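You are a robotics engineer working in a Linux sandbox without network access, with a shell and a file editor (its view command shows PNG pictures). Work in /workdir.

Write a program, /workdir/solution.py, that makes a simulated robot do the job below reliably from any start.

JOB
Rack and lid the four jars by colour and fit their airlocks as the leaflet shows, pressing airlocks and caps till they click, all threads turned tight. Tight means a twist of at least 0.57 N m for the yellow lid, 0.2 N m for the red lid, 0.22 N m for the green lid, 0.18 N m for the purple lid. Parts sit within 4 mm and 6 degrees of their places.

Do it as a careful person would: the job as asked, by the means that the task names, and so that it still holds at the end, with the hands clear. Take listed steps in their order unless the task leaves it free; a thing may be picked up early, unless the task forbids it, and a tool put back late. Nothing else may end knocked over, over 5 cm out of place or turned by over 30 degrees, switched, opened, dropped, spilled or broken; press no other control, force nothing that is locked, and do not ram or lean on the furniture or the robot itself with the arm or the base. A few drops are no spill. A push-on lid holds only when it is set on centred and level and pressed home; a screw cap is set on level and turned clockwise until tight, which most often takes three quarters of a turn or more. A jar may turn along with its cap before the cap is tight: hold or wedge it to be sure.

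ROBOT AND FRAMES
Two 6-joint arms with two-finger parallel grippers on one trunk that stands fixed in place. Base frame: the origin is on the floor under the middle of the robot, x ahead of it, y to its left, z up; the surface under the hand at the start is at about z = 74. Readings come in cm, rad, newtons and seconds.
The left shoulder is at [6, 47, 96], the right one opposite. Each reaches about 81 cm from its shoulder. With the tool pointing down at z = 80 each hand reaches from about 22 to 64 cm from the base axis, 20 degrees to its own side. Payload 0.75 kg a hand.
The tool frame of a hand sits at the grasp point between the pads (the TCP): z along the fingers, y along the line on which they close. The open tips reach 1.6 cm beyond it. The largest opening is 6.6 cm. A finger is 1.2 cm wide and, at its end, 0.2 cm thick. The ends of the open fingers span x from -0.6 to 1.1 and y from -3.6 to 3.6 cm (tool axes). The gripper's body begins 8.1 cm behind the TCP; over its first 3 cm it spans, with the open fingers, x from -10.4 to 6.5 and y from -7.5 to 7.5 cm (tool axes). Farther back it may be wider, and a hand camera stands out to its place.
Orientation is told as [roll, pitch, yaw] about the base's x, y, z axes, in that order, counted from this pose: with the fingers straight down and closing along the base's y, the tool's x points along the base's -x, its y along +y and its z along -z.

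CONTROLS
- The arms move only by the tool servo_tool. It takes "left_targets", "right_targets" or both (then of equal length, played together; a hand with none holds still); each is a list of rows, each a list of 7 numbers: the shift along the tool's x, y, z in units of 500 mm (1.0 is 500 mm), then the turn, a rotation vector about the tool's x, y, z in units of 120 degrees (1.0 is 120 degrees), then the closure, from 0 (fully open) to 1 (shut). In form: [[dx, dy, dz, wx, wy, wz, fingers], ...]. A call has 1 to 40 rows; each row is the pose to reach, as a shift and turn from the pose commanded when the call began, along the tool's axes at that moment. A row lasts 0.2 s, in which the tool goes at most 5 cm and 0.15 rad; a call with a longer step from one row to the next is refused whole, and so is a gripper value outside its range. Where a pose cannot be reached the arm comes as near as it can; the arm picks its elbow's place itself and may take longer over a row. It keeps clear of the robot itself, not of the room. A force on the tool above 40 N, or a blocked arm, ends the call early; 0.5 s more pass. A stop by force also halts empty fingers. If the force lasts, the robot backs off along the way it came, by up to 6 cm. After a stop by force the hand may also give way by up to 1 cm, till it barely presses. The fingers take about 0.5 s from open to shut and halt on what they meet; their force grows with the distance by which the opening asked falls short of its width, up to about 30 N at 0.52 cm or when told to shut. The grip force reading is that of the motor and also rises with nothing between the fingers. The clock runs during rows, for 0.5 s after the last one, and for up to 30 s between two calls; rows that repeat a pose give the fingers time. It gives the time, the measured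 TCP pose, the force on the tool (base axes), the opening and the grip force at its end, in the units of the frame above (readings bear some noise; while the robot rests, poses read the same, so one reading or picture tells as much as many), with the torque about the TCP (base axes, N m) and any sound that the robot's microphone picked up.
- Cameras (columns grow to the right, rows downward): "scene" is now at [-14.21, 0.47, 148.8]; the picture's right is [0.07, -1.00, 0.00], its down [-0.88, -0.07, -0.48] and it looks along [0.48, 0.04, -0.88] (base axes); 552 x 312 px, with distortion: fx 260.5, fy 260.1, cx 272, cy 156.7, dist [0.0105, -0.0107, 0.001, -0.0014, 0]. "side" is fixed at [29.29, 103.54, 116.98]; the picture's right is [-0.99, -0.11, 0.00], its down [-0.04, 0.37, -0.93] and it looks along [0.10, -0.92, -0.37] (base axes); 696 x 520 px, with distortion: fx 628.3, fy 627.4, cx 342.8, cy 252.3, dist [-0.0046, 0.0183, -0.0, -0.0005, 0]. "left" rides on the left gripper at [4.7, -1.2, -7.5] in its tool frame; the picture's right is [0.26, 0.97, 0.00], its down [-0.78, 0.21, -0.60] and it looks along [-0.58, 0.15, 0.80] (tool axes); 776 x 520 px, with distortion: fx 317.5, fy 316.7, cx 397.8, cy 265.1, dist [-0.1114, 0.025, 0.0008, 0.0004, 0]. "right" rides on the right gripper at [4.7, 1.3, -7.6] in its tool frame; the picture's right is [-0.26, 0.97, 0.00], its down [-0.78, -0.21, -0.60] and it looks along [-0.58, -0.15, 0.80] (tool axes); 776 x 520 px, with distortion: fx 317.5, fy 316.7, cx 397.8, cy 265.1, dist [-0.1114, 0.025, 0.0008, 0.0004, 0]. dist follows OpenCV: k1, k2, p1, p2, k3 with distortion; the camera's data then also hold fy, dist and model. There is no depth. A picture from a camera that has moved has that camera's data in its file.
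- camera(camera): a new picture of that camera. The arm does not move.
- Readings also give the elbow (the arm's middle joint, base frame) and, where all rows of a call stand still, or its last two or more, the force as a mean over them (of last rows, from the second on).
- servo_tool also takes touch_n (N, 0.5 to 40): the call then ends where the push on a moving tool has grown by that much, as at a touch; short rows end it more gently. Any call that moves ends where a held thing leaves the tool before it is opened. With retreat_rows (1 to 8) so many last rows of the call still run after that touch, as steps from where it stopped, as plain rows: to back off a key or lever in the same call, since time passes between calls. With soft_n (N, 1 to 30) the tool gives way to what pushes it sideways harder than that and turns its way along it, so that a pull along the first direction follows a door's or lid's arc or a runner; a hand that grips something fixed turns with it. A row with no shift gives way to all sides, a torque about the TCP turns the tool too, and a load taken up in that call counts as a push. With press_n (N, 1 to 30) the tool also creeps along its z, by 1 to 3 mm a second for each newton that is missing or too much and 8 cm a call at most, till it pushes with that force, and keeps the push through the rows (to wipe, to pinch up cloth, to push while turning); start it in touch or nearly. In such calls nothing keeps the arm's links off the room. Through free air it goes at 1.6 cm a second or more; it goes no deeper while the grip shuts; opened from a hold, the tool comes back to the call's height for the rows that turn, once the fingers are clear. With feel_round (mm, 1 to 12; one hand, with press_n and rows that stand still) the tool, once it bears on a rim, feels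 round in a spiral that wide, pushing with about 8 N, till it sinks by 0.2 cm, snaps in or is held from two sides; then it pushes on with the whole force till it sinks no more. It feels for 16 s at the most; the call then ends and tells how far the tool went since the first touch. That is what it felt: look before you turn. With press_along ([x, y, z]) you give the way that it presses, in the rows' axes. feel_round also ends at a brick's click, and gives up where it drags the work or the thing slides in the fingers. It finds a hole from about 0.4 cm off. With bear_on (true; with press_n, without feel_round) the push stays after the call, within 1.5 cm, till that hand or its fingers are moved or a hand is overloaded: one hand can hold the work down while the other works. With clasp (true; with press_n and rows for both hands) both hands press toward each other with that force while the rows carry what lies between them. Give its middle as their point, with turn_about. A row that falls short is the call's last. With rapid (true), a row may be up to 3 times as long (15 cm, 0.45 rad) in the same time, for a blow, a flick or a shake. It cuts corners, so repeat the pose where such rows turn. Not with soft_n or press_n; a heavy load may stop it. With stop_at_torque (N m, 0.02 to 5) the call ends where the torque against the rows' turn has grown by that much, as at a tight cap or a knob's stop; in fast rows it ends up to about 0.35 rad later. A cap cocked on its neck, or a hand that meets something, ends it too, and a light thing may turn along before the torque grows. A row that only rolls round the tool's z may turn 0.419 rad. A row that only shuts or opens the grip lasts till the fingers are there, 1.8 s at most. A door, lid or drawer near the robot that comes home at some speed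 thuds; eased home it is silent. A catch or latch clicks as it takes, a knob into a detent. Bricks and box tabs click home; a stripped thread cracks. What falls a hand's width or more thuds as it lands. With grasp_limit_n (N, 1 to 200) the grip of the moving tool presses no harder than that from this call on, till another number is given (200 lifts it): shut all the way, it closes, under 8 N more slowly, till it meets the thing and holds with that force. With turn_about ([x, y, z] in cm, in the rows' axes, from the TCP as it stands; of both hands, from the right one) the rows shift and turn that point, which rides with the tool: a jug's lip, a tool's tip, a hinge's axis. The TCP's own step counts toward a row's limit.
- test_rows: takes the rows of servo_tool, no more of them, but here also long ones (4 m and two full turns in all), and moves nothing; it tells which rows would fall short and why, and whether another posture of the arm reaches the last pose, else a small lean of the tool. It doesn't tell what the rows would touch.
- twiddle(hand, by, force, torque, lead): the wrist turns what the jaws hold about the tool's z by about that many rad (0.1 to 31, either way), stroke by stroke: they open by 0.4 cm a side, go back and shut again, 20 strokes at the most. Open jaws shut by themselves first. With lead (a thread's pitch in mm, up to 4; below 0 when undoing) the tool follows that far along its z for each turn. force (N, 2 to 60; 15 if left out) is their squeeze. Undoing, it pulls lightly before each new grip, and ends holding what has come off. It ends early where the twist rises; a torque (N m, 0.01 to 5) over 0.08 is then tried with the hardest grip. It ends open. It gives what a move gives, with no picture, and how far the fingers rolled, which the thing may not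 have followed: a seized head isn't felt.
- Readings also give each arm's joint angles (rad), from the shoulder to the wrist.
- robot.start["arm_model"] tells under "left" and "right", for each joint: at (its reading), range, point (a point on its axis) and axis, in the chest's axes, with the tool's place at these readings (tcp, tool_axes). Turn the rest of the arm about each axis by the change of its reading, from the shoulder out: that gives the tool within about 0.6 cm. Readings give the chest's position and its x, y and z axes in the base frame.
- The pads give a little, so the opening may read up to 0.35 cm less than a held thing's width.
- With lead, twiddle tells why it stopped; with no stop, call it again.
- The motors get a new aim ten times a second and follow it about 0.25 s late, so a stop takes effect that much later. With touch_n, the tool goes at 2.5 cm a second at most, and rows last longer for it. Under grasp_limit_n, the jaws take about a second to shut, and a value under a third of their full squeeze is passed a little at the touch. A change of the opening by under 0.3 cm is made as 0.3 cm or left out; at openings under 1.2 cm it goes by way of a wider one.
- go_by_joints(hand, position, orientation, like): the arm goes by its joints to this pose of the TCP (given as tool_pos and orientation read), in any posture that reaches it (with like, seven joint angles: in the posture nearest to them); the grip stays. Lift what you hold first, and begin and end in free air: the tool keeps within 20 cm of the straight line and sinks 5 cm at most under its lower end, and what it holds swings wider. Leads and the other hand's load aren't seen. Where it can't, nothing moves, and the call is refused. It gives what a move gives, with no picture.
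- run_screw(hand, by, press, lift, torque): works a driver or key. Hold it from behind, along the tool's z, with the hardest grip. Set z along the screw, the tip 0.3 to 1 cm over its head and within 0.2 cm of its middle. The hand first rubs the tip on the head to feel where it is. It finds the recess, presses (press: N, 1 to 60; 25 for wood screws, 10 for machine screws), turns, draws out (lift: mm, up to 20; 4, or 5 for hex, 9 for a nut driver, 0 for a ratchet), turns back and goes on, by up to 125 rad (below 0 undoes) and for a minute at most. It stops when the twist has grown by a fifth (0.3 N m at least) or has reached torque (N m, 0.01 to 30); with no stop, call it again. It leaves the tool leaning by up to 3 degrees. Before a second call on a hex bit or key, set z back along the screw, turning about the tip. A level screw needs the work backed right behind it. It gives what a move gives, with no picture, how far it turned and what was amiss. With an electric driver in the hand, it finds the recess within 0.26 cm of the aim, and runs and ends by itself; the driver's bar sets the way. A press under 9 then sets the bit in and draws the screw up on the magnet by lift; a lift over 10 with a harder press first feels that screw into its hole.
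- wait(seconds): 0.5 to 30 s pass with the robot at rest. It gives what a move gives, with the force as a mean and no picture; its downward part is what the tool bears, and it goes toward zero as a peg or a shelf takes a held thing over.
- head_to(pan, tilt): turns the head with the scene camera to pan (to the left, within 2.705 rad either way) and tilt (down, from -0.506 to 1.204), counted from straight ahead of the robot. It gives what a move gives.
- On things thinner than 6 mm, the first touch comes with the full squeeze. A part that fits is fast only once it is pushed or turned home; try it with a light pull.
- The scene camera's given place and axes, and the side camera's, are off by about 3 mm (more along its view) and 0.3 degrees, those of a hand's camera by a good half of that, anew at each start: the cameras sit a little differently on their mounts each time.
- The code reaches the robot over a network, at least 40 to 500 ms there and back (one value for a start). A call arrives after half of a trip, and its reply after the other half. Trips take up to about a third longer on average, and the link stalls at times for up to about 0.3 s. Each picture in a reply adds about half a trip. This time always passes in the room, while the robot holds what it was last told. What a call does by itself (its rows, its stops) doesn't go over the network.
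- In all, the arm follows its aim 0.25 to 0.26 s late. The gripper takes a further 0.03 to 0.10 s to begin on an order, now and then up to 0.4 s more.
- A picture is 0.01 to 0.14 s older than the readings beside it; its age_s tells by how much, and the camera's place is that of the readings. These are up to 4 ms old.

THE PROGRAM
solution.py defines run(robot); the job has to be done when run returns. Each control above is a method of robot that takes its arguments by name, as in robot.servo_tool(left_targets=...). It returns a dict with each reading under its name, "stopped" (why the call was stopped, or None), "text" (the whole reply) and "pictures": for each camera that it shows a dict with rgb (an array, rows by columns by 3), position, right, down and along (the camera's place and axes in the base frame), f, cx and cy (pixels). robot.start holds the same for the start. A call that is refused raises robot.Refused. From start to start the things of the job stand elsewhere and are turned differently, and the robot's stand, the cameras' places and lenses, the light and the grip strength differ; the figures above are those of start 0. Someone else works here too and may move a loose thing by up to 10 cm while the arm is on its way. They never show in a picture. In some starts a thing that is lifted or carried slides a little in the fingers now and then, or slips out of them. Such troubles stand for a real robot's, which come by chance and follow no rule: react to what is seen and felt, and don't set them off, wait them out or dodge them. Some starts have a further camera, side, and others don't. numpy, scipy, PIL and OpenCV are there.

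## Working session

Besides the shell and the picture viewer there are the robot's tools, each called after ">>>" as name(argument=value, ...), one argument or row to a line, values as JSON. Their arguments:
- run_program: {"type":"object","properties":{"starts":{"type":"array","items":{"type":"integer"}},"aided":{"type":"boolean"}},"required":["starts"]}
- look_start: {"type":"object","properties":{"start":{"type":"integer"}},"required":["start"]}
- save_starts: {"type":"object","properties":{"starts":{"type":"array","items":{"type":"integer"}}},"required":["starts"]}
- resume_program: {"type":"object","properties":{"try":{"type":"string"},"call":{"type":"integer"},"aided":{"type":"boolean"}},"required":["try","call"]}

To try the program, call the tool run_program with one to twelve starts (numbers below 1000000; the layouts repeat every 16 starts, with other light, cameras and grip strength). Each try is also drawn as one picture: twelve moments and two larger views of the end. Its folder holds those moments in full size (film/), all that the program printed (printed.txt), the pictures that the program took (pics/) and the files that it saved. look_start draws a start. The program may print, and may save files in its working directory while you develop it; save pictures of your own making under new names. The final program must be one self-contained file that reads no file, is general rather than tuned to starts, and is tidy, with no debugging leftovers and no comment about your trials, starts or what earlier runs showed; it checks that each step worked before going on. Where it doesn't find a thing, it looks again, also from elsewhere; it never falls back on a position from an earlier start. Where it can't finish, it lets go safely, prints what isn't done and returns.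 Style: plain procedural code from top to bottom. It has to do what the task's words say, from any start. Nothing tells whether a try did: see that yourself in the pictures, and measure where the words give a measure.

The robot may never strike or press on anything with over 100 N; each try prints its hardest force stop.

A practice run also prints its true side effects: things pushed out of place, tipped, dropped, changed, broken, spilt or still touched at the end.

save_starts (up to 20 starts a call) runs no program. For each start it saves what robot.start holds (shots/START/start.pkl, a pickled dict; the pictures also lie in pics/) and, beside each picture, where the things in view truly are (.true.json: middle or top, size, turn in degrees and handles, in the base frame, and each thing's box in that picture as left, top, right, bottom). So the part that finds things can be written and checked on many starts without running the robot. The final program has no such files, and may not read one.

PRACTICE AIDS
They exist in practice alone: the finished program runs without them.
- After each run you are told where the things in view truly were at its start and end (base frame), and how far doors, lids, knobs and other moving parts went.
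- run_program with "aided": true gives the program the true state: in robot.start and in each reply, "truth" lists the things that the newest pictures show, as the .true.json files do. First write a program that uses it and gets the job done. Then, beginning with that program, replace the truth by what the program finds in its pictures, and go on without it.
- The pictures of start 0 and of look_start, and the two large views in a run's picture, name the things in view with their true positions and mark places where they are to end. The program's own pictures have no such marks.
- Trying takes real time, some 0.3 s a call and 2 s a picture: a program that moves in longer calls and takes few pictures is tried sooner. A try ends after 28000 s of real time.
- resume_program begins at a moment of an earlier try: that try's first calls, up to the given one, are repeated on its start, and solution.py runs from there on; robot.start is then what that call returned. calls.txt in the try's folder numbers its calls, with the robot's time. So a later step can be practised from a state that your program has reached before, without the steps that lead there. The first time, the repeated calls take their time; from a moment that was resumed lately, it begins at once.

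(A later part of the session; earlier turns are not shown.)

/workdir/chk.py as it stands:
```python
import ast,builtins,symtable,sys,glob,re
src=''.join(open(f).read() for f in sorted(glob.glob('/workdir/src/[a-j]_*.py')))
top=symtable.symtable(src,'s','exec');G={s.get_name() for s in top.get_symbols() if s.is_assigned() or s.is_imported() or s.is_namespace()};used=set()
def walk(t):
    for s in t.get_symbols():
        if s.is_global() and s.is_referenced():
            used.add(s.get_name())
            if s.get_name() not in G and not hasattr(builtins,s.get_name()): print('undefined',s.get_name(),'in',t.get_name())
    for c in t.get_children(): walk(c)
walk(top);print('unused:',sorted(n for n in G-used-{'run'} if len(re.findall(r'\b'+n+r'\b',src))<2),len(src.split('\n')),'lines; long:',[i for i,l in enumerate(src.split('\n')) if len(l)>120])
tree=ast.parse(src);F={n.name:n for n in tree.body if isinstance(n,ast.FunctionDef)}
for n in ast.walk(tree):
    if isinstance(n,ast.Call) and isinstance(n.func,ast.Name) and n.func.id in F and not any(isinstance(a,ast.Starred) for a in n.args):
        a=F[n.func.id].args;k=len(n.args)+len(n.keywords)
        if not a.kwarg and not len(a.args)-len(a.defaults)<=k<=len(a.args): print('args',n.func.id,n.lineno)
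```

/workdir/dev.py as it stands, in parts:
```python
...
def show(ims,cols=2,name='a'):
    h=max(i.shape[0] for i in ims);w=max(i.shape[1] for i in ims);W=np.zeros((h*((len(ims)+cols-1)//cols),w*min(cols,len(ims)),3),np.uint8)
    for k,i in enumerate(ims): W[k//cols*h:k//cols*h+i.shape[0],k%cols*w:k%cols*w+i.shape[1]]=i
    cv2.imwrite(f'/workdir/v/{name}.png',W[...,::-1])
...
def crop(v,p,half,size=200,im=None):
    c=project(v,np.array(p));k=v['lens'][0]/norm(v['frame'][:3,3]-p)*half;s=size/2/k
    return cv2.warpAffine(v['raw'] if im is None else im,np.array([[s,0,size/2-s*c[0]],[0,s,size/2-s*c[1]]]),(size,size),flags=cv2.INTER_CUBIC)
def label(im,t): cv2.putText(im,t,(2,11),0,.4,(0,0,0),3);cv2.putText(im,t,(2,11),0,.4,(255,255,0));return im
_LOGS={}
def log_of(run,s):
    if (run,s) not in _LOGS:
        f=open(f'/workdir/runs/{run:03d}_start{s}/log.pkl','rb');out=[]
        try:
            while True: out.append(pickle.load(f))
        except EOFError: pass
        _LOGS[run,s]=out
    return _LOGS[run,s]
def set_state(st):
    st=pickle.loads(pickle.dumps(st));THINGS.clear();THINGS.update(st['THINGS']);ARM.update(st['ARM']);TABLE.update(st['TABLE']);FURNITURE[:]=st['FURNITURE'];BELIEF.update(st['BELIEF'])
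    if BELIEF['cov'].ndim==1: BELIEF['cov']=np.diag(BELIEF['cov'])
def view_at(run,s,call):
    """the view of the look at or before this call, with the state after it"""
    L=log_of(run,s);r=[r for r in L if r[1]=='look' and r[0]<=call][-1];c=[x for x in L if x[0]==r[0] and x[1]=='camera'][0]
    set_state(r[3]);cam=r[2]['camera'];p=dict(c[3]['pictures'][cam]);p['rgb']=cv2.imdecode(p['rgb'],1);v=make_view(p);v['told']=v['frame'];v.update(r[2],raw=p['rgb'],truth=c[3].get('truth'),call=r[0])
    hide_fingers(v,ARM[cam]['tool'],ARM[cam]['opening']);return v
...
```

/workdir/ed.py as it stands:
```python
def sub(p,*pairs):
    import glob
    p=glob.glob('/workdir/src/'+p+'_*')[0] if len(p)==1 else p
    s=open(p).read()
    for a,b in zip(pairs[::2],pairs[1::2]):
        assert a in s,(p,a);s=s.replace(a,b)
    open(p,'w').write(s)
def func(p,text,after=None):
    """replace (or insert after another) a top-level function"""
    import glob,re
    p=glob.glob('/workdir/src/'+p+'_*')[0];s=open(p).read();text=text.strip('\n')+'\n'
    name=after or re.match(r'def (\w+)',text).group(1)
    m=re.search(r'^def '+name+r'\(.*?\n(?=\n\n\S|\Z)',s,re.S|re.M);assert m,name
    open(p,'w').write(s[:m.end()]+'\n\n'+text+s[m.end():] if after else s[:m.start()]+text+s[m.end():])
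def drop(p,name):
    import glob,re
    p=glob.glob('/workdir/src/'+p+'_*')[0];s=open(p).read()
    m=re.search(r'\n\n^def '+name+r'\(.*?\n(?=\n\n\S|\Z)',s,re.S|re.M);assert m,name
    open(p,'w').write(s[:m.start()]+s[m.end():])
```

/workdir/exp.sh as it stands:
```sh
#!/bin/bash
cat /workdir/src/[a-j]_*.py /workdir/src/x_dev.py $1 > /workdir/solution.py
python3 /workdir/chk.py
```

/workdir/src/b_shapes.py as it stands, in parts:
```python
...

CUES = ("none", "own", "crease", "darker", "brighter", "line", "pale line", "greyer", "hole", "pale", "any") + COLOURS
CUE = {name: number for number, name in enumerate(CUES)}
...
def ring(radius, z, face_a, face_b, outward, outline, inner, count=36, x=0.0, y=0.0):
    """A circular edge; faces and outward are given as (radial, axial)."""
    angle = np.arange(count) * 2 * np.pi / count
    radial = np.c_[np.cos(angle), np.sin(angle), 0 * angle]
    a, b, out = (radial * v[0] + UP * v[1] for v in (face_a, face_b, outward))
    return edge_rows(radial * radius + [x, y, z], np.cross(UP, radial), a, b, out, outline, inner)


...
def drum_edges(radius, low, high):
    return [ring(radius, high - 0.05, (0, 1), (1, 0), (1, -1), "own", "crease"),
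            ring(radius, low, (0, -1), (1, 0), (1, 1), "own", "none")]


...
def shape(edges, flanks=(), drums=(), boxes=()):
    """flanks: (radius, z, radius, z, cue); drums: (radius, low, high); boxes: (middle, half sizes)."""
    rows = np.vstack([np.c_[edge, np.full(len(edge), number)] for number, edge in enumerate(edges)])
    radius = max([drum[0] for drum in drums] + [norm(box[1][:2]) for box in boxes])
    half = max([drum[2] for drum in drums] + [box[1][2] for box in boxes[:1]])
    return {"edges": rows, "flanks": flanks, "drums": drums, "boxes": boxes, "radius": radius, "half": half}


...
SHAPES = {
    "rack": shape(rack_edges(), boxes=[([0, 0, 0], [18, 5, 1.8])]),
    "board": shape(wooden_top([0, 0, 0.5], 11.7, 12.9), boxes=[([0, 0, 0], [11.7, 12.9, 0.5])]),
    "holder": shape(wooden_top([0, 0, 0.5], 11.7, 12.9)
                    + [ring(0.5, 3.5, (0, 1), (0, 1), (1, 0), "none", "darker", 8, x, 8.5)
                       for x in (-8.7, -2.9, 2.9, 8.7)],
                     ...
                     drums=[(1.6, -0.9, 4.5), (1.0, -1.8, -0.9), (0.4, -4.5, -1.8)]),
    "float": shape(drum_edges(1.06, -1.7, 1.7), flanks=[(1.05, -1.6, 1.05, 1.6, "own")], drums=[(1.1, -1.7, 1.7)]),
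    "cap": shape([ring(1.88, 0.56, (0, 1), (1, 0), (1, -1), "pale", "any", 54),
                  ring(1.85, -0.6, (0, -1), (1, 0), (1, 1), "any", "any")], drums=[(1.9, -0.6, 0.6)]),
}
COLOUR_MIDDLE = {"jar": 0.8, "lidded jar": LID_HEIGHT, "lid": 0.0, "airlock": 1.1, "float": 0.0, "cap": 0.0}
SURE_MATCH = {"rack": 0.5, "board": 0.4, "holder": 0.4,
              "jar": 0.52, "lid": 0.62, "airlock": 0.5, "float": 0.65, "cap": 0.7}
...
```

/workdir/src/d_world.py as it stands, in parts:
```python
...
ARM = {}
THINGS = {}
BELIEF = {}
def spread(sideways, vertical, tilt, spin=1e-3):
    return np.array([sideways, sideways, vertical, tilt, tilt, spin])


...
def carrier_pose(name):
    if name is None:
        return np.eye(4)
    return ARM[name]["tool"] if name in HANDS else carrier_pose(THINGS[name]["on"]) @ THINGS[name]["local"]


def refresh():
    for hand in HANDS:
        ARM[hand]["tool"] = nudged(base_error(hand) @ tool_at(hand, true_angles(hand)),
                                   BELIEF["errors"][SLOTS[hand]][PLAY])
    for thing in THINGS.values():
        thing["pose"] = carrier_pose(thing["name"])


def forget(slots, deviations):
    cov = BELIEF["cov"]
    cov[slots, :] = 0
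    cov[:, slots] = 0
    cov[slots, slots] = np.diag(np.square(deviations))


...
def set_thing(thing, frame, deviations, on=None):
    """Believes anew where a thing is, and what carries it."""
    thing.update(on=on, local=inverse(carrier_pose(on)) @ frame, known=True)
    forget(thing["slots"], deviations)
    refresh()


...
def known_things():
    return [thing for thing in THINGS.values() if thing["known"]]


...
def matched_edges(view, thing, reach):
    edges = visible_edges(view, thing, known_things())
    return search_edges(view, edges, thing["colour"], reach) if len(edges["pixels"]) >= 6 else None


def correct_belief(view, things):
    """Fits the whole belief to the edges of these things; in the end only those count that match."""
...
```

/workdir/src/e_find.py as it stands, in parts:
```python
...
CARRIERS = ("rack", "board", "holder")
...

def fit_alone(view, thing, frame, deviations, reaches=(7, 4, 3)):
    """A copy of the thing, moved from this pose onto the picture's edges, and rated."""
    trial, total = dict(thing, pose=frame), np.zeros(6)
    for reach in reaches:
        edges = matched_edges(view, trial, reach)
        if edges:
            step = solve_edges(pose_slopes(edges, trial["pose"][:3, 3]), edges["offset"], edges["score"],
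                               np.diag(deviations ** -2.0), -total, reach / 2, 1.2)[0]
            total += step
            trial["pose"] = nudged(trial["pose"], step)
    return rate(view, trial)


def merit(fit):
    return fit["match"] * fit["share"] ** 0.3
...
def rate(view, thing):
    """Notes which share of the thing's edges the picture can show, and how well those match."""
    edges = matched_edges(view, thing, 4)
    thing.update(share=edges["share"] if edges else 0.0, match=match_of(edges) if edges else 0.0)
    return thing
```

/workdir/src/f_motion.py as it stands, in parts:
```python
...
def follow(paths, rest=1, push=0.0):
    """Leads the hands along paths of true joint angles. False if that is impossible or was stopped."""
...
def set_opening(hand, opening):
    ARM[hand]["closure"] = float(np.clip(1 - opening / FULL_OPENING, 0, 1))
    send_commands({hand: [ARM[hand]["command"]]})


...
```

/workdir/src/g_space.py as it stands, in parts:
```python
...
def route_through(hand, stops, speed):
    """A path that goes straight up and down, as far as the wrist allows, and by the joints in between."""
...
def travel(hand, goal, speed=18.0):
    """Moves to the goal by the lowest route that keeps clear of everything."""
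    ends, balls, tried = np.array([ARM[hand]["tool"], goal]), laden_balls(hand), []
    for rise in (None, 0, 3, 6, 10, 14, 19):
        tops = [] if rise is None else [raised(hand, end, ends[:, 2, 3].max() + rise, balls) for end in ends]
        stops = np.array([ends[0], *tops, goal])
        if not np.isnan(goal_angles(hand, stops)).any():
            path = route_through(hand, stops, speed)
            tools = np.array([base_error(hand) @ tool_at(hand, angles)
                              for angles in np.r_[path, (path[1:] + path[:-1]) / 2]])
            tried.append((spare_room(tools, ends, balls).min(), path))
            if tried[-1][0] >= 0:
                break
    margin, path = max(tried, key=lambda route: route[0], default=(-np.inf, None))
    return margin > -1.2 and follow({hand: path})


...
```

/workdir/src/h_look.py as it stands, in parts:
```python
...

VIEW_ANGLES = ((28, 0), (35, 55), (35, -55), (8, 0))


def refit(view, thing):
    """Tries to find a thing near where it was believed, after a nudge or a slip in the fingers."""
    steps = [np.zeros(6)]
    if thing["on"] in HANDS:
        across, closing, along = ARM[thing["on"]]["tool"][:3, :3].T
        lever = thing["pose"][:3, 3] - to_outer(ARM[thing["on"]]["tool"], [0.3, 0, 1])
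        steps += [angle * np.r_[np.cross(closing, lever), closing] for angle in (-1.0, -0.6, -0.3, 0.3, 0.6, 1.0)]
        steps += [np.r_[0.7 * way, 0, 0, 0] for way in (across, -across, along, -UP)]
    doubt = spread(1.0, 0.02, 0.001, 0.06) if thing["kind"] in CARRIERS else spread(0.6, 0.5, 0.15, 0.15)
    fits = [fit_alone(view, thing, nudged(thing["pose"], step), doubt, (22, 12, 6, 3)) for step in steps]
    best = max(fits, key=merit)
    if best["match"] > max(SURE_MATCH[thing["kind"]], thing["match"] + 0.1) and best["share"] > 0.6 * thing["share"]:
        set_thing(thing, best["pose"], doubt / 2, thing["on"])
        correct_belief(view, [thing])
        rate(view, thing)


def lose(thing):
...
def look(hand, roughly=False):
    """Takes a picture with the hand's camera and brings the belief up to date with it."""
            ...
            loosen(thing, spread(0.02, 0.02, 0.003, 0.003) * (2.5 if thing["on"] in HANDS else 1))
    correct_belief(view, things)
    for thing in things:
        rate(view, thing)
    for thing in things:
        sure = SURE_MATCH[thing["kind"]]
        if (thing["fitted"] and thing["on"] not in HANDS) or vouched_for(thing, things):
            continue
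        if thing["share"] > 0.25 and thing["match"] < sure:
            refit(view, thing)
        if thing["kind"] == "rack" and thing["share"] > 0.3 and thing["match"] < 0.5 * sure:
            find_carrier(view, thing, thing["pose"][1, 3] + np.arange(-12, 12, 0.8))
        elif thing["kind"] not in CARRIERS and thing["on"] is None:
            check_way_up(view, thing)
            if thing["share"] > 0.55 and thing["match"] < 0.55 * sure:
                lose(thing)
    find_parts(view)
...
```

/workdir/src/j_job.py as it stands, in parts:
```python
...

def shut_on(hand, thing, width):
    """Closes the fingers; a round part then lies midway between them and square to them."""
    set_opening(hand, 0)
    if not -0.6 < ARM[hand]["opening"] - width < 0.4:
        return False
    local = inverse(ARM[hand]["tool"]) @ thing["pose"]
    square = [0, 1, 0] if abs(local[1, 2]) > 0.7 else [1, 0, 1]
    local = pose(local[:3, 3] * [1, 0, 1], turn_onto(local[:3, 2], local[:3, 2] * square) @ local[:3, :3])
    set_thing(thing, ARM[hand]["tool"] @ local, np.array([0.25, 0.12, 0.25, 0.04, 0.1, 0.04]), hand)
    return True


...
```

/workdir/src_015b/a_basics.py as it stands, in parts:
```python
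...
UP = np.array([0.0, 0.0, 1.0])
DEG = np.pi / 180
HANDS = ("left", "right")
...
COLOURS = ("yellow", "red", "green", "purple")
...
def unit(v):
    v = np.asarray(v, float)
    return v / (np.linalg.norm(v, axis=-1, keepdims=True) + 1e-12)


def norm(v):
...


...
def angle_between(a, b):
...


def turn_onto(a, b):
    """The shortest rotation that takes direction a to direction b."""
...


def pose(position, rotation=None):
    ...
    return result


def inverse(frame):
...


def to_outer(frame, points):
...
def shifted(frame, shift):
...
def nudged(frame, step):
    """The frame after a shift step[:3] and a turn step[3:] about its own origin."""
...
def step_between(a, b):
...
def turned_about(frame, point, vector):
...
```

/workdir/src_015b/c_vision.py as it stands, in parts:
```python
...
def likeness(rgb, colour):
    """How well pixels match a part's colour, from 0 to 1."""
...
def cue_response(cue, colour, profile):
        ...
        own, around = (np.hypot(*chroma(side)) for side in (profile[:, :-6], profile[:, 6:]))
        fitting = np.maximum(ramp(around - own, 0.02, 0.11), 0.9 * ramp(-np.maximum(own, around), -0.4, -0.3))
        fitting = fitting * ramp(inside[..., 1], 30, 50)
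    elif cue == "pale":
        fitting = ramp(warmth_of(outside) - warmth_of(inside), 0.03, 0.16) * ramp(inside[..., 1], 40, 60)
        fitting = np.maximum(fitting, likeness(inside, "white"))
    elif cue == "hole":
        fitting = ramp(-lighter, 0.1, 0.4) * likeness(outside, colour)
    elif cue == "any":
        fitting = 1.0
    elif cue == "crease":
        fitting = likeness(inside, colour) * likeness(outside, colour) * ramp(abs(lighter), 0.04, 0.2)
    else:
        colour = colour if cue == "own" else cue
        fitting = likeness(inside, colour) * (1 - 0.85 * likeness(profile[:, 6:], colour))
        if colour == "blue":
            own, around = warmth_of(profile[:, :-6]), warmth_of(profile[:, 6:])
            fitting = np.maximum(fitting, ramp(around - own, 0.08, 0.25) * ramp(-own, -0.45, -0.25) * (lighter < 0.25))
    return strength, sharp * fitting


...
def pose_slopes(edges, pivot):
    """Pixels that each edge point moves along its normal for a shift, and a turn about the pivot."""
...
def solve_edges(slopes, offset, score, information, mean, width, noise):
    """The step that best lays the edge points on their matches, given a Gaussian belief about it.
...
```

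```bash
cd /workdir && python3 - <<'E'
from ed import *
sub('g','''.min(), path))''','''.min(), stops))''','''    margin, path = max(tried, key=lambda route: route[0], default=(-np.inf, None))
    return margin > -1.2 and follow({hand: path})''','''    margin, stops = max(tried, key=lambda route: route[0], default=(-np.inf, None))
    return margin > -1.2 and follow({hand: route_through(hand, stops, speed if margin > -0.2 else speed / 2)})''')
E
cat > t39.py <<'E'
exec(open("dev.py").read())
# slides of held things between looks, as logged; and a data set of held views
import os
D=[]
for run,S in ((15,(1,2,3,6,8,10,11,13,14,15)),(16,(112,113,114,116,117,118,119,120,121,124,125,127))):
  for s in S:
    prev={};cnt={}
    for r in [r for r in log_of(run,s) if r[1]=='look']:
        now={t['name']:t for t in r[3]['THINGS'].values() if t['on']==r[2]['camera']}
        for n,t in now.items():
            cnt[n]=cnt.get(n,0)+1 if n in prev else 1
            if n in prev and cnt[n]==2:
                d=step_between(prev[n]['local'],t['local']);a=angle_between(prev[n]['local'][:3,2],t['local'][:3,2])/DEG
                if norm(d[:3])>.25 or a>5: print(s,r[0],n,d[:3],'%.0f'%a,'m%.2f'%t['match'],t['local'][:3,3])
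            if cnt[n] in (1,3) and t['kind']!='jar' and (cnt[n]==3 or t['kind']=='float') and (t['kind'] in('float','cap') or r[0]%2):
                v=view_at(run,s,r[0]);v['rgb']=v['rgb'].astype(np.float16);del v['raw'];D.append((s,r[0],n,v,r[3],cnt[n]))
        prev=now
    _LOGS.clear()
pickle.dump(D,open('v/held2.pkl','wb'));print(len(D))
E
python3 t39.py
```

```text
2 73 purple jar [0.1  0.   0.48] 1 m0.76 [ 1.71 -0.1   6.13]
8 844 cap 1 [-0.25 -0.11 -0.09] 12 m0.97 [ 0.35 -0.12  1.45]
10 594 airlock 3 [-0.5   0.09  0.09] 6 m0.55 [-3.41 -0.02  0.35]
113 200 purple jar [-0.02 -1.04  0.91] 14 m0.57 [-0.69 -0.52  2.44]
114 217 red lid [0.08 0.   0.68] 1 m0.82 [0.63 0.06 1.99]
116 163 purple lid [0.32 0.   0.79] 6 m0.88 [ 0.63 -0.08  2.07]
118 801 cap 4 [ 0.11  0.03 -0.27] 4 m0.76 [ 0.69 -0.04  1.19]
120 66 purple jar [0.1  0.03 0.24] 0 m0.64 [ 1.69 -0.    5.75]
120 607 airlock 1 [0.21 0.02 0.22] 1 m0.82 [1.34 0.04 1.94]
121 528 airlock 3 [ 0.12 -0.05  0.25] 1 m0.65 [ 1.18 -0.02  1.93]
124 195 yellow jar [-0.33 -0.03  0.16] 2 m0.61 [-1.22 -0.03  1.84]
124 921 cap 4 [ 0.04  0.7  -0.16] 16 m0.80 [0.64 0.66 1.05]
125 519 airlock 2 [0.17 0.07 0.28] 2 m0.62 [0.78 0.1  2.14]
401
```

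```bash
cd /workdir && cat > t40.py <<'E'
exec(open("dev.py").read())
# held things: does look() come back to the logged pose after a made-up slide?
from multiprocessing import Pool
D=pickle.load(open('v/held2.pkl','rb'));cv2.setNumThreads(0)
def find_parts(v): pass
def one(i):
    global take_view
    s,c,n,v,st,k=D[i];v=dict(v,rgb=v['rgb'].astype(np.float32));rng=np.random.default_rng(i);out=[]
    take_view=lambda h:v
    for size in (0,.3,.6,.9):
        set_state(st);t=THINGS[n];h=t['on'];ref=t['local'];BELIEF['cov']*=1e-4
        for o in known_things():
            if o is not t: o['known']=norm(o['pose'][:3,3]-t['pose'][:3,3])<8;o['fitted']=True
        way=unit(rng.normal(size=3)*[.6,0,.3]+[0,0,-1]) if size>.3 else unit(rng.normal(size=3)*[1,0,1])
        t['local']=nudged(ref,np.r_[size*way,0,rng.normal()*size*.2,0]);refresh();forget(t['slots'],np.array([.06,.03,.06,.02,.02,.02]) if size!=.3 else np.array([0.25, 0.12, 0.25, 0.04, 0.1, 0.04]))
        look(h);foot=-SHAPES[t['kind']]['half']*UP
        out.append((norm(to_outer(t['local'],foot)-to_outer(ref,foot)),t['match']))
    return out
I=[i for i,d in enumerate(D) if len(sys.argv)<2 or any(a in d[2] for a in sys.argv[1:])]
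with Pool(8) as p: R=np.array(p.map(one,I))
for k in ('lid','airlock','float','cap'):
    m=np.array([k in D[i][2] for i in I])
    if m.any(): print(k,m.sum(),'match',np.percentile(R[m,0,1],[5,25,50]),'median',np.median(R[m,:,0],0),'>.3:',(R[m,:,0]>.3).sum(0),[(D[i][0],D[i][1],round(float(r[0,0]),2)) for i,r,mm in zip(I,R,m) if mm and r[0,0]>.25])
E
nproc; export OMP_NUM_THREADS=1 OPENBLAS_NUM_THREADS=1; time python3 t40.py
```

```text
2
lid 45 match [0.76 0.8  0.84] median [0.   0.02 0.01 0.01] >.3: [0 0 0 0] []
airlock 55 match [0.57 0.74 0.78] median [0.01 0.03 0.03 0.03] >.3: [0 4 7 9] []
float 198 match [0.78 0.92 0.96] median [0.   0.03 0.02 0.02] >.3: [ 0  3 20 15] []
cap 103 match [0.76 0.85 0.9 ] median [0.   0.06 0.05 0.06] >.3: [ 0  7 27 28] []
real	1m3.966s
user	2m3.270s
sys	0m1.603s
```

```bash
cd /workdir && sed -i 's/Pool(8)/Pool(2)/' t40.py && python3 - <<'E'
from ed import *
func('e','''
def fit_alone(view, thing, frame, deviations, reaches=(7, 4, 3)):
    """A copy of the thing, moved from this pose onto the picture's edges, and rated."""
    trial, total = dict(thing, pose=frame), np.zeros(6)
    axes = np.kron(np.eye(2), carrier_pose(thing["on"])[:3, :3])
    for reach in reaches:
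        edges = matched_edges(view, trial, reach)
        if edges:
            step = solve_edges(pose_slopes(edges, trial["pose"][:3, 3]), edges["offset"], edges["score"],
                               axes / deviations ** 2 @ axes.T, -total, reach / 2, 1.2)[0]
            total += step
            trial["pose"] = nudged(trial["pose"], step)
    return rate(view, trial)
''')
sub('h','''VIEW_ANGLES = ((28, 0), (35, 55), (35, -55), (8, 0))
''','''VIEW_ANGLES = ((28, 0), (35, 55), (35, -55), (8, 0))
IN_THE_FINGERS = np.array([0.25, 0.1, 0.25, 0.04, 0.1, 0.04])


def centred(hand, frame):
    """A round part in shut fingers lies midway between them and square to them."""
    local = inverse(ARM[hand]["tool"]) @ frame
    square = [0, 1, 0] if abs(local[1, 2]) > 0.7 else [1, 0, 1]
    axes = turn_onto(local[:3, 2], local[:3, 2] * square) @ local[:3, :3]
    return ARM[hand]["tool"] @ pose(local[:3, 3] * [1, 0, 1], axes)


def slid_poses(hand, frame):
    """Where a held part may be after it has slid or swung in the fingers."""
    tool, frame = ARM[hand]["tool"], centred(hand, frame)
    across, closing, along = tool[:3, :3].T
    swung = [turned_about(frame, to_outer(tool, [0.3, 0, 1]), angle * closing) for angle in np.linspace(-1, 1, 9)]
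    shifts = [x * across + z * along for x in (-0.6, 0, 0.6) for z in (-0.7, -0.35, 0, 0.35, 0.7, 1.05)]
    return swung + [shifted(start, shift) for start in swung[3:6] for shift in shifts]
''')
func('h','''
def refit(view, thing):
    """Tries to find a thing near where it was believed, after a nudge or a slide in the fingers."""
    starts, doubt, reaches = [thing["pose"]], spread(0.6, 0.5, 0.15, 0.15), (22, 12, 6, 3)
    if thing["on"] in HANDS:
        starts, doubt, reaches = slid_poses(thing["on"], thing["pose"]), IN_THE_FINGERS * [1, 0.5, 1, 1, 1, 1], (14, 7, 3)
    elif thing["kind"] in CARRIERS:
        doubt = spread(1.0, 0.02, 0.001, 0.06)
    fits = sorted((fit_alone(view, thing, start, doubt, reaches) for start in starts), key=merit)
    best = max((fit_alone(view, thing, fit["pose"], doubt) for fit in fits[-4:]), key=merit)
    if best["match"] > max(SURE_MATCH[thing["kind"]], thing["match"] + 0.07) and best["share"] > 0.6 * thing["share"]:
        set_thing(thing, best["pose"], doubt / 2, thing["on"])
        correct_belief(view, [thing])
        rate(view, thing)
''')
sub('h','thing["match"] < sure:','thing["match"] < sure + 0.15 * (thing["on"] in HANDS):')
func('j','''
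def shut_on(hand, thing, width):
    """Closes the fingers. False if what they meet isn't as wide as the part."""
    set_opening(hand, 0)
    if not -0.6 < ARM[hand]["opening"] - width < 0.4:
        return False
    set_thing(thing, centred(hand, thing["pose"]), IN_THE_FINGERS, hand)
    return True
''')
E
./exp.sh; export OMP_NUM_THREADS=1 OPENBLAS_NUM_THREADS=1; time python3 t40.py
```

```text
unused: [] 2269 lines; long: [1377]
lid 45 match [0.76 0.8  0.84] median [0.   0.02 0.01 0.01] >.3: [0 0 0 0] []
airlock 55 match [0.57 0.74 0.78] median [0.01 0.02 0.02 0.02] >.3: [0 4 2 2] []
float 198 match [0.82 0.92 0.96] median [0.   0.03 0.01 0.01] >.3: [ 3  4  9 10] [(118, 764, 0.38), (118, 769, 0.63), (124, 806, 0.85)]
cap 103 match [0.8  0.86 0.9 ] median [0.   0.06 0.05 0.05] >.3: [ 2  8 21 19] [(13, 1013, 0.29), (116, 697, 0.45), (124, 923, 1.24)]
real	2m44.692s
user	5m22.403s
sys	0m1.066s
```

```bash
cd /workdir && cat > t41.py <<'E'
exec(open("dev.py").read())
D=pickle.load(open('v/held2.pkl','rb'));ims=[]
C=[d for d in D if 'cap' in d[2]][::11]+[d for d in D if (d[0],d[1]) in((116,697),(13,1013),(118,764),(118,769),(124,806))]
for s,c,n,v,st,k in C:
    set_state(st);ims.append(label(crop(v,THINGS[n]['pose'][:3,3],2.6,240,np.uint8(v['rgb']))[::-1,::-1].copy(),f'{s}:{c}'))
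show(ims,5)
E
python3 t41.py
```

```text
(no output)
```

View /workdir/v/a.png

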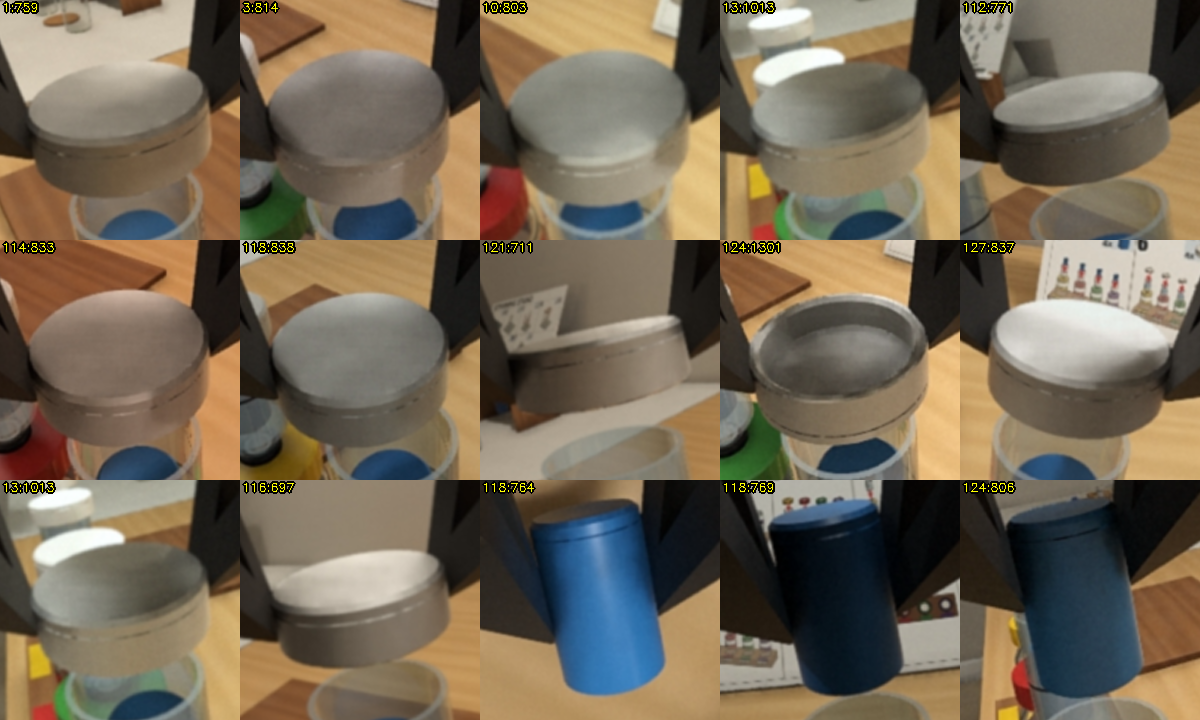

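```bash
cd /workdir && python3 - <<'E'
from ed import *
sub('h','''        starts, doubt, reaches = slid_poses(thing["on"], thing["pose"]), IN_THE_FINGERS * [1, 0.5, 1, 1, 1, 1], (14, 7, 3)
''','''        starts, reaches = slid_poses(thing["on"], thing["pose"]), (14, 7, 3)
        doubt = IN_THE_FINGERS * [1, 0.5, 1, 1, 1, 1]
''')
sub('b','''(1, 1), "any", "any")], drums=[(1.9, -0.6, 0.6)]),''','''(1, 1), "any", "any")],
                 flanks=[(1.87, -0.62, 1.87, 0.5, "any")], drums=[(1.9, -0.6, 0.6)]),''',
'''    "float": shape(drum_edges(1.06, -1.7, 1.7), flanks=''','''    "float": shape([ring(1.06, 1.65, (0, 1), (1, 0), (1, -1), "glossy", "glossy"),
                    ring(1.06, -1.7, (0, -1), (1, 0), (1, 1), "own", "none")],
                   flanks=''','''"pale", "any") + COLOURS''','''"pale", "glossy",
        "any") + COLOURS''')
sub('c','''    elif cue == "any":
        fitting = 1.0
''','''    elif cue == "any":
        fitting = 1.0
    elif cue == "glossy":
        fitting = 0.75 + 0.25 * np.maximum(likeness(inside, colour), likeness(outside, colour))
''')
sub('t40.py',"t['match']))\n","t['match'],rate(v,dict(t,pose=ARM[h]['tool']@ref))['match']))\n","and r[0,0]>.25])","and r[0,0]>.25]);B=R[m][R[m,:,0]>.3];print('   ',' '.join('%.1f:%.2f/%.2f'%tuple(b) for b in B[:40]))")
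E
./exp.sh; export OMP_NUM_THREADS=1 OPENBLAS_NUM_THREADS=1; time python3 t40.py float cap
```

```text
unused: [] 2276 lines; long: []
float 198 match [0.83 0.94 0.97] median [0.   0.04 0.02 0.02] >.3: [ 4  5 11 10] [(3, 701, 0.32), (6, 712, 0.38), (118, 749, 0.72), (124, 801, 0.76)]
    0.3:0.89/0.80 0.3:0.89/0.80 0.3:0.89/0.80 0.3:0.89/0.80 0.4:0.87/0.73 0.7:0.90/0.73 0.4:0.87/0.73 0.4:0.87/0.73 0.7:0.90/0.83 0.7:0.85/0.83 0.3:0.94/0.95 0.3:0.93/0.95 0.6:0.81/0.74 0.7:0.82/0.74 0.3:0.90/0.81 0.6:0.20/0.99 1.1:0.12/0.99 0.3:0.87/0.78 0.7:0.84/0.76 0.7:0.84/0.76 0.7:0.86/0.80 0.8:0.92/0.80 0.7:0.92/0.82 0.6:0.99/0.82 0.8:0.92/0.79 0.8:0.92/0.79 0.7:0.87/0.79 0.8:0.92/0.79 0.8:0.92/0.80 0.8:0.83/0.80
cap 103 match [0.8  0.86 0.9 ] median [0.01 0.05 0.03 0.03] >.3: [ 3  6 17 15] [(13, 1013, 0.3), (116, 697, 0.44), (124, 923, 1.23)]
    0.4:0.79/0.73 0.4:0.79/0.73 0.3:0.91/0.88 0.5:0.90/0.87 0.5:0.90/0.87 0.3:0.86/0.86 0.3:0.93/0.86 0.3:0.93/0.86 0.4:0.85/0.83 0.4:0.84/0.83 0.4:0.84/0.83 0.4:0.85/0.84 0.3:0.82/0.73 0.3:0.82/0.73 0.3:0.82/0.73 0.5:0.97/0.97 0.5:0.97/0.97 0.4:0.81/0.79 0.3:0.91/0.89 0.4:0.92/0.89 0.4:0.92/0.89 0.4:0.91/0.78 0.4:0.90/0.78 0.4:0.91/0.78 0.4:0.95/0.94 0.4:0.95/0.94 0.3:0.92/0.93 0.3:0.92/0.93 0.3:0.92/0.93 0.4:0.98/0.90 0.4:0.98/0.90 0.4:0.98/0.90 0.3:0.93/0.87 0.3:0.93/0.87 1.2:0.94/0.70 1.2:0.94/0.70 1.2:0.94/0.70 1.2:0.94/0.70 0.3:0.88/0.93 0.3:0.86/0.82
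real	1m58.132s
user	3m52.379s
sys	0m0.767s
```

```bash
cd /workdir && cat > t40.py <<'E'
exec(open("dev.py").read())
# held things: does look() come to the true place after a made-up slide?
from multiprocessing import Pool
D=pickle.load(open('v/held2.pkl','rb'));cv2.setNumThreads(0)
def find_parts(v): pass
def true_place(d):
    s,c,n,v,st,k=d;set_state(st);t=THINGS[n]
    def near(o):
        c=[np.array(x['centre']) for x in v['truth'] if x['name'].endswith(o['kind'])];c=min(c,key=lambda c:norm(c-o['pose'][:3,3]),default=None)
        return c if c is not None and norm(c-o['pose'][:3,3])<2 else None
    off=[o['pose'][:3,3]-near(o) for o in known_things() if o['fitted'] and o['kind']==('lid' if t['kind']=='airlock' else 'jar' if t['kind']=='lid' else 'airlock') and norm(o['pose'][:3,3]-t['pose'][:3,3])<10 and near(o) is not None]
    if not off: off=[o['pose'][:3,3]-near(o) for o in known_things() if o['kind']=='jar' and norm((o['pose'][:3,3]-t['pose'][:3,3])[:2])<4 and near(o) is not None]
    if near(t) is None: return None
    return near(t)+(off[0] if off else THINGS['rack']['pose'][:3,3]-v['truth'][0]['centre'])
def one(i):
    global take_view
    s,c,n,v,st,k=D[i];v=dict(v,rgb=v['rgb'].astype(np.float32));rng=np.random.default_rng(i);out=[];P=true_place(D[i])
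    take_view=lambda h:v
    for size in (0,.2,.5,.9):
        set_state(st);t=THINGS[n];h=t['on'];BELIEF['cov']*=1e-4;e0=norm(t['pose'][:3,3]-P)
        for o in known_things():
            if o is not t: o['known']=norm(o['pose'][:3,3]-t['pose'][:3,3])<8;o['fitted']=True
        way=unit(rng.normal(size=3)*[.3,0,.2]+ARM[h]['tool'][2,:3]*[1,0,1]) if size>.3 else unit(rng.normal(size=3)*[1,0,1])
        ref=t['local'] if e0<.35 or not size else inverse(ARM[h]['tool'])@pose(P,t['pose'][:3,:3])
        t['local']=nudged(ref,np.r_[size*way,0,rng.normal()*size*.2,0]);refresh();forget(t['slots'],np.array([.06,.03,.06,.02,.02,.02]) if size!=.2 else np.array([0.25, 0.12, 0.25, 0.04, 0.1, 0.04]))
        look(h);e=t['pose'][:3,3]-P
        out.append((norm(e),t['match'],e@unit(P-v['frame'][:3,3]),e0))
    return out
I=[i for i,d in enumerate(D) if (len(sys.argv)<2 or any(a in d[2] for a in sys.argv[1:])) and true_place(d) is not None]
with Pool(2) as p: R=np.array(p.map(one,I))
for k in ('lid','airlock','float','cap'):
    m=np.array([k in D[i][2] for i in I])
    if m.any():
        print(k,m.sum(),'match',np.percentile(R[m,0,1],[5,25,50]),'median',np.median(R[m,:,0],0),'>.35:',(R[m,0,3]>.35).sum(),'->',(R[m,:,0]>.35).sum(0),'depth',np.percentile(R[m,1:,2],[5,25,50,75,95]))
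        print('  ',' '.join('%d:%d(%.1f m%.2f d%.1f)'%(D[i][0],D[i][1],*r[r[:,0].argmax(),:3]) for i,r,mm in zip(I,R,m) if mm and r[:,0].max()>.4))
E
export OMP_NUM_THREADS=1 OPENBLAS_NUM_THREADS=1; time python3 t40.py
```

```text
lid 34 match [0.76 0.79 0.84] median [0.07 0.08 0.07 0.07] >.35: 0 -> [0 0 0 0] depth [-0.11 -0.07 -0.05 -0.01  0.06]
   
airlock 26 match [0.55 0.68 0.76] median [0.09 0.1  0.09 0.09] >.35: 0 -> [0 1 0 2] depth [-0.1  -0.03  0.    0.05  0.12]
   14:595(0.5 m0.61 d0.4) 15:523(0.4 m0.75 d0.4) 124:573(0.5 m0.60 d0.4)
float 198 match [0.83 0.94 0.97] median [0.17 0.17 0.18 0.18] >.35: 10 -> [10  9 13 12] depth [-0.14 -0.02  0.06  0.14  0.26]
   3:701(0.5 m0.89 d-0.2) 6:716(0.7 m0.87 d0.6) 11:749(0.6 m0.82 d0.6) 11:753(0.4 m0.92 d0.4) 15:717(0.4 m0.84 d-0.4) 15:742(0.7 m0.88 d0.7) 15:746(0.5 m0.87 d0.5) 118:749(0.5 m0.84 d0.5) 118:764(0.5 m0.82 d0.5) 118:769(0.6 m0.81 d0.6) 119:741(0.4 m0.92 d-0.2) 124:788(1.0 m0.80 d-1.0) 124:806(0.9 m0.81 d0.9)
cap 45 match [0.8  0.86 0.9 ] median [0.15 0.15 0.16 0.15] >.35: 0 -> [0 0 1 0] depth [-0.19 -0.02  0.1   0.14  0.19]
   6:836(0.4 m0.85 d0.4)
real	2m1.003s
user	3m56.965s
sys	0m1.221s
```

```bash
cd /workdir && ls && wc -l src/*.py && cat fin.sh exp.sh
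```

```text
an.py
boxpose.py
chk.py
dev.py
ed.py
ex
exp.sh
fin.sh
kin0.py
lst.py
mont.py
o.py
pics
runs
s.py
shots
solution.py
src
src_014
src_015b
src_old
start0
t1.py
t10.py
t11.py
t12.py
t13.py
t14.py
t15.py
t16.py
t17.py
t18.py
t19.py
t2.py
t20.py
t21.py
t22.py
t23.py
t24.py
t25.py
t26.py
t27.py
t28.py
t29.py
t3.py
t30.py
t31.py
t32.py
t33.py
t34.py
t35.py
t36.py
t37.py
t38.py
t39.py
t4.py
t40.py
t41.py
t5.py
t6.py
t7.py
t8.py
t9.py
v
   150 src/a_basics.py
   108 src/b_shapes.py
   257 src/c_vision.py
   235 src/d_world.py
   328 src/e_find.py
   135 src/f_motion.py
   141 src/g_space.py
   164 src/h_look.py
   167 src/i_plan.py
   590 src/j_job.py
    37 src/k.py
    80 src/x_dev.py
  2392 total
#!/bin/bash
cat /workdir/src/[a-j]_*.py > /workdir/solution.py
python3 /workdir/chk.py
#!/bin/bash
cat /workdir/src/[a-j]_*.py /workdir/src/x_dev.py $1 > /workdir/solution.py
python3 /workdir/chk.py
```

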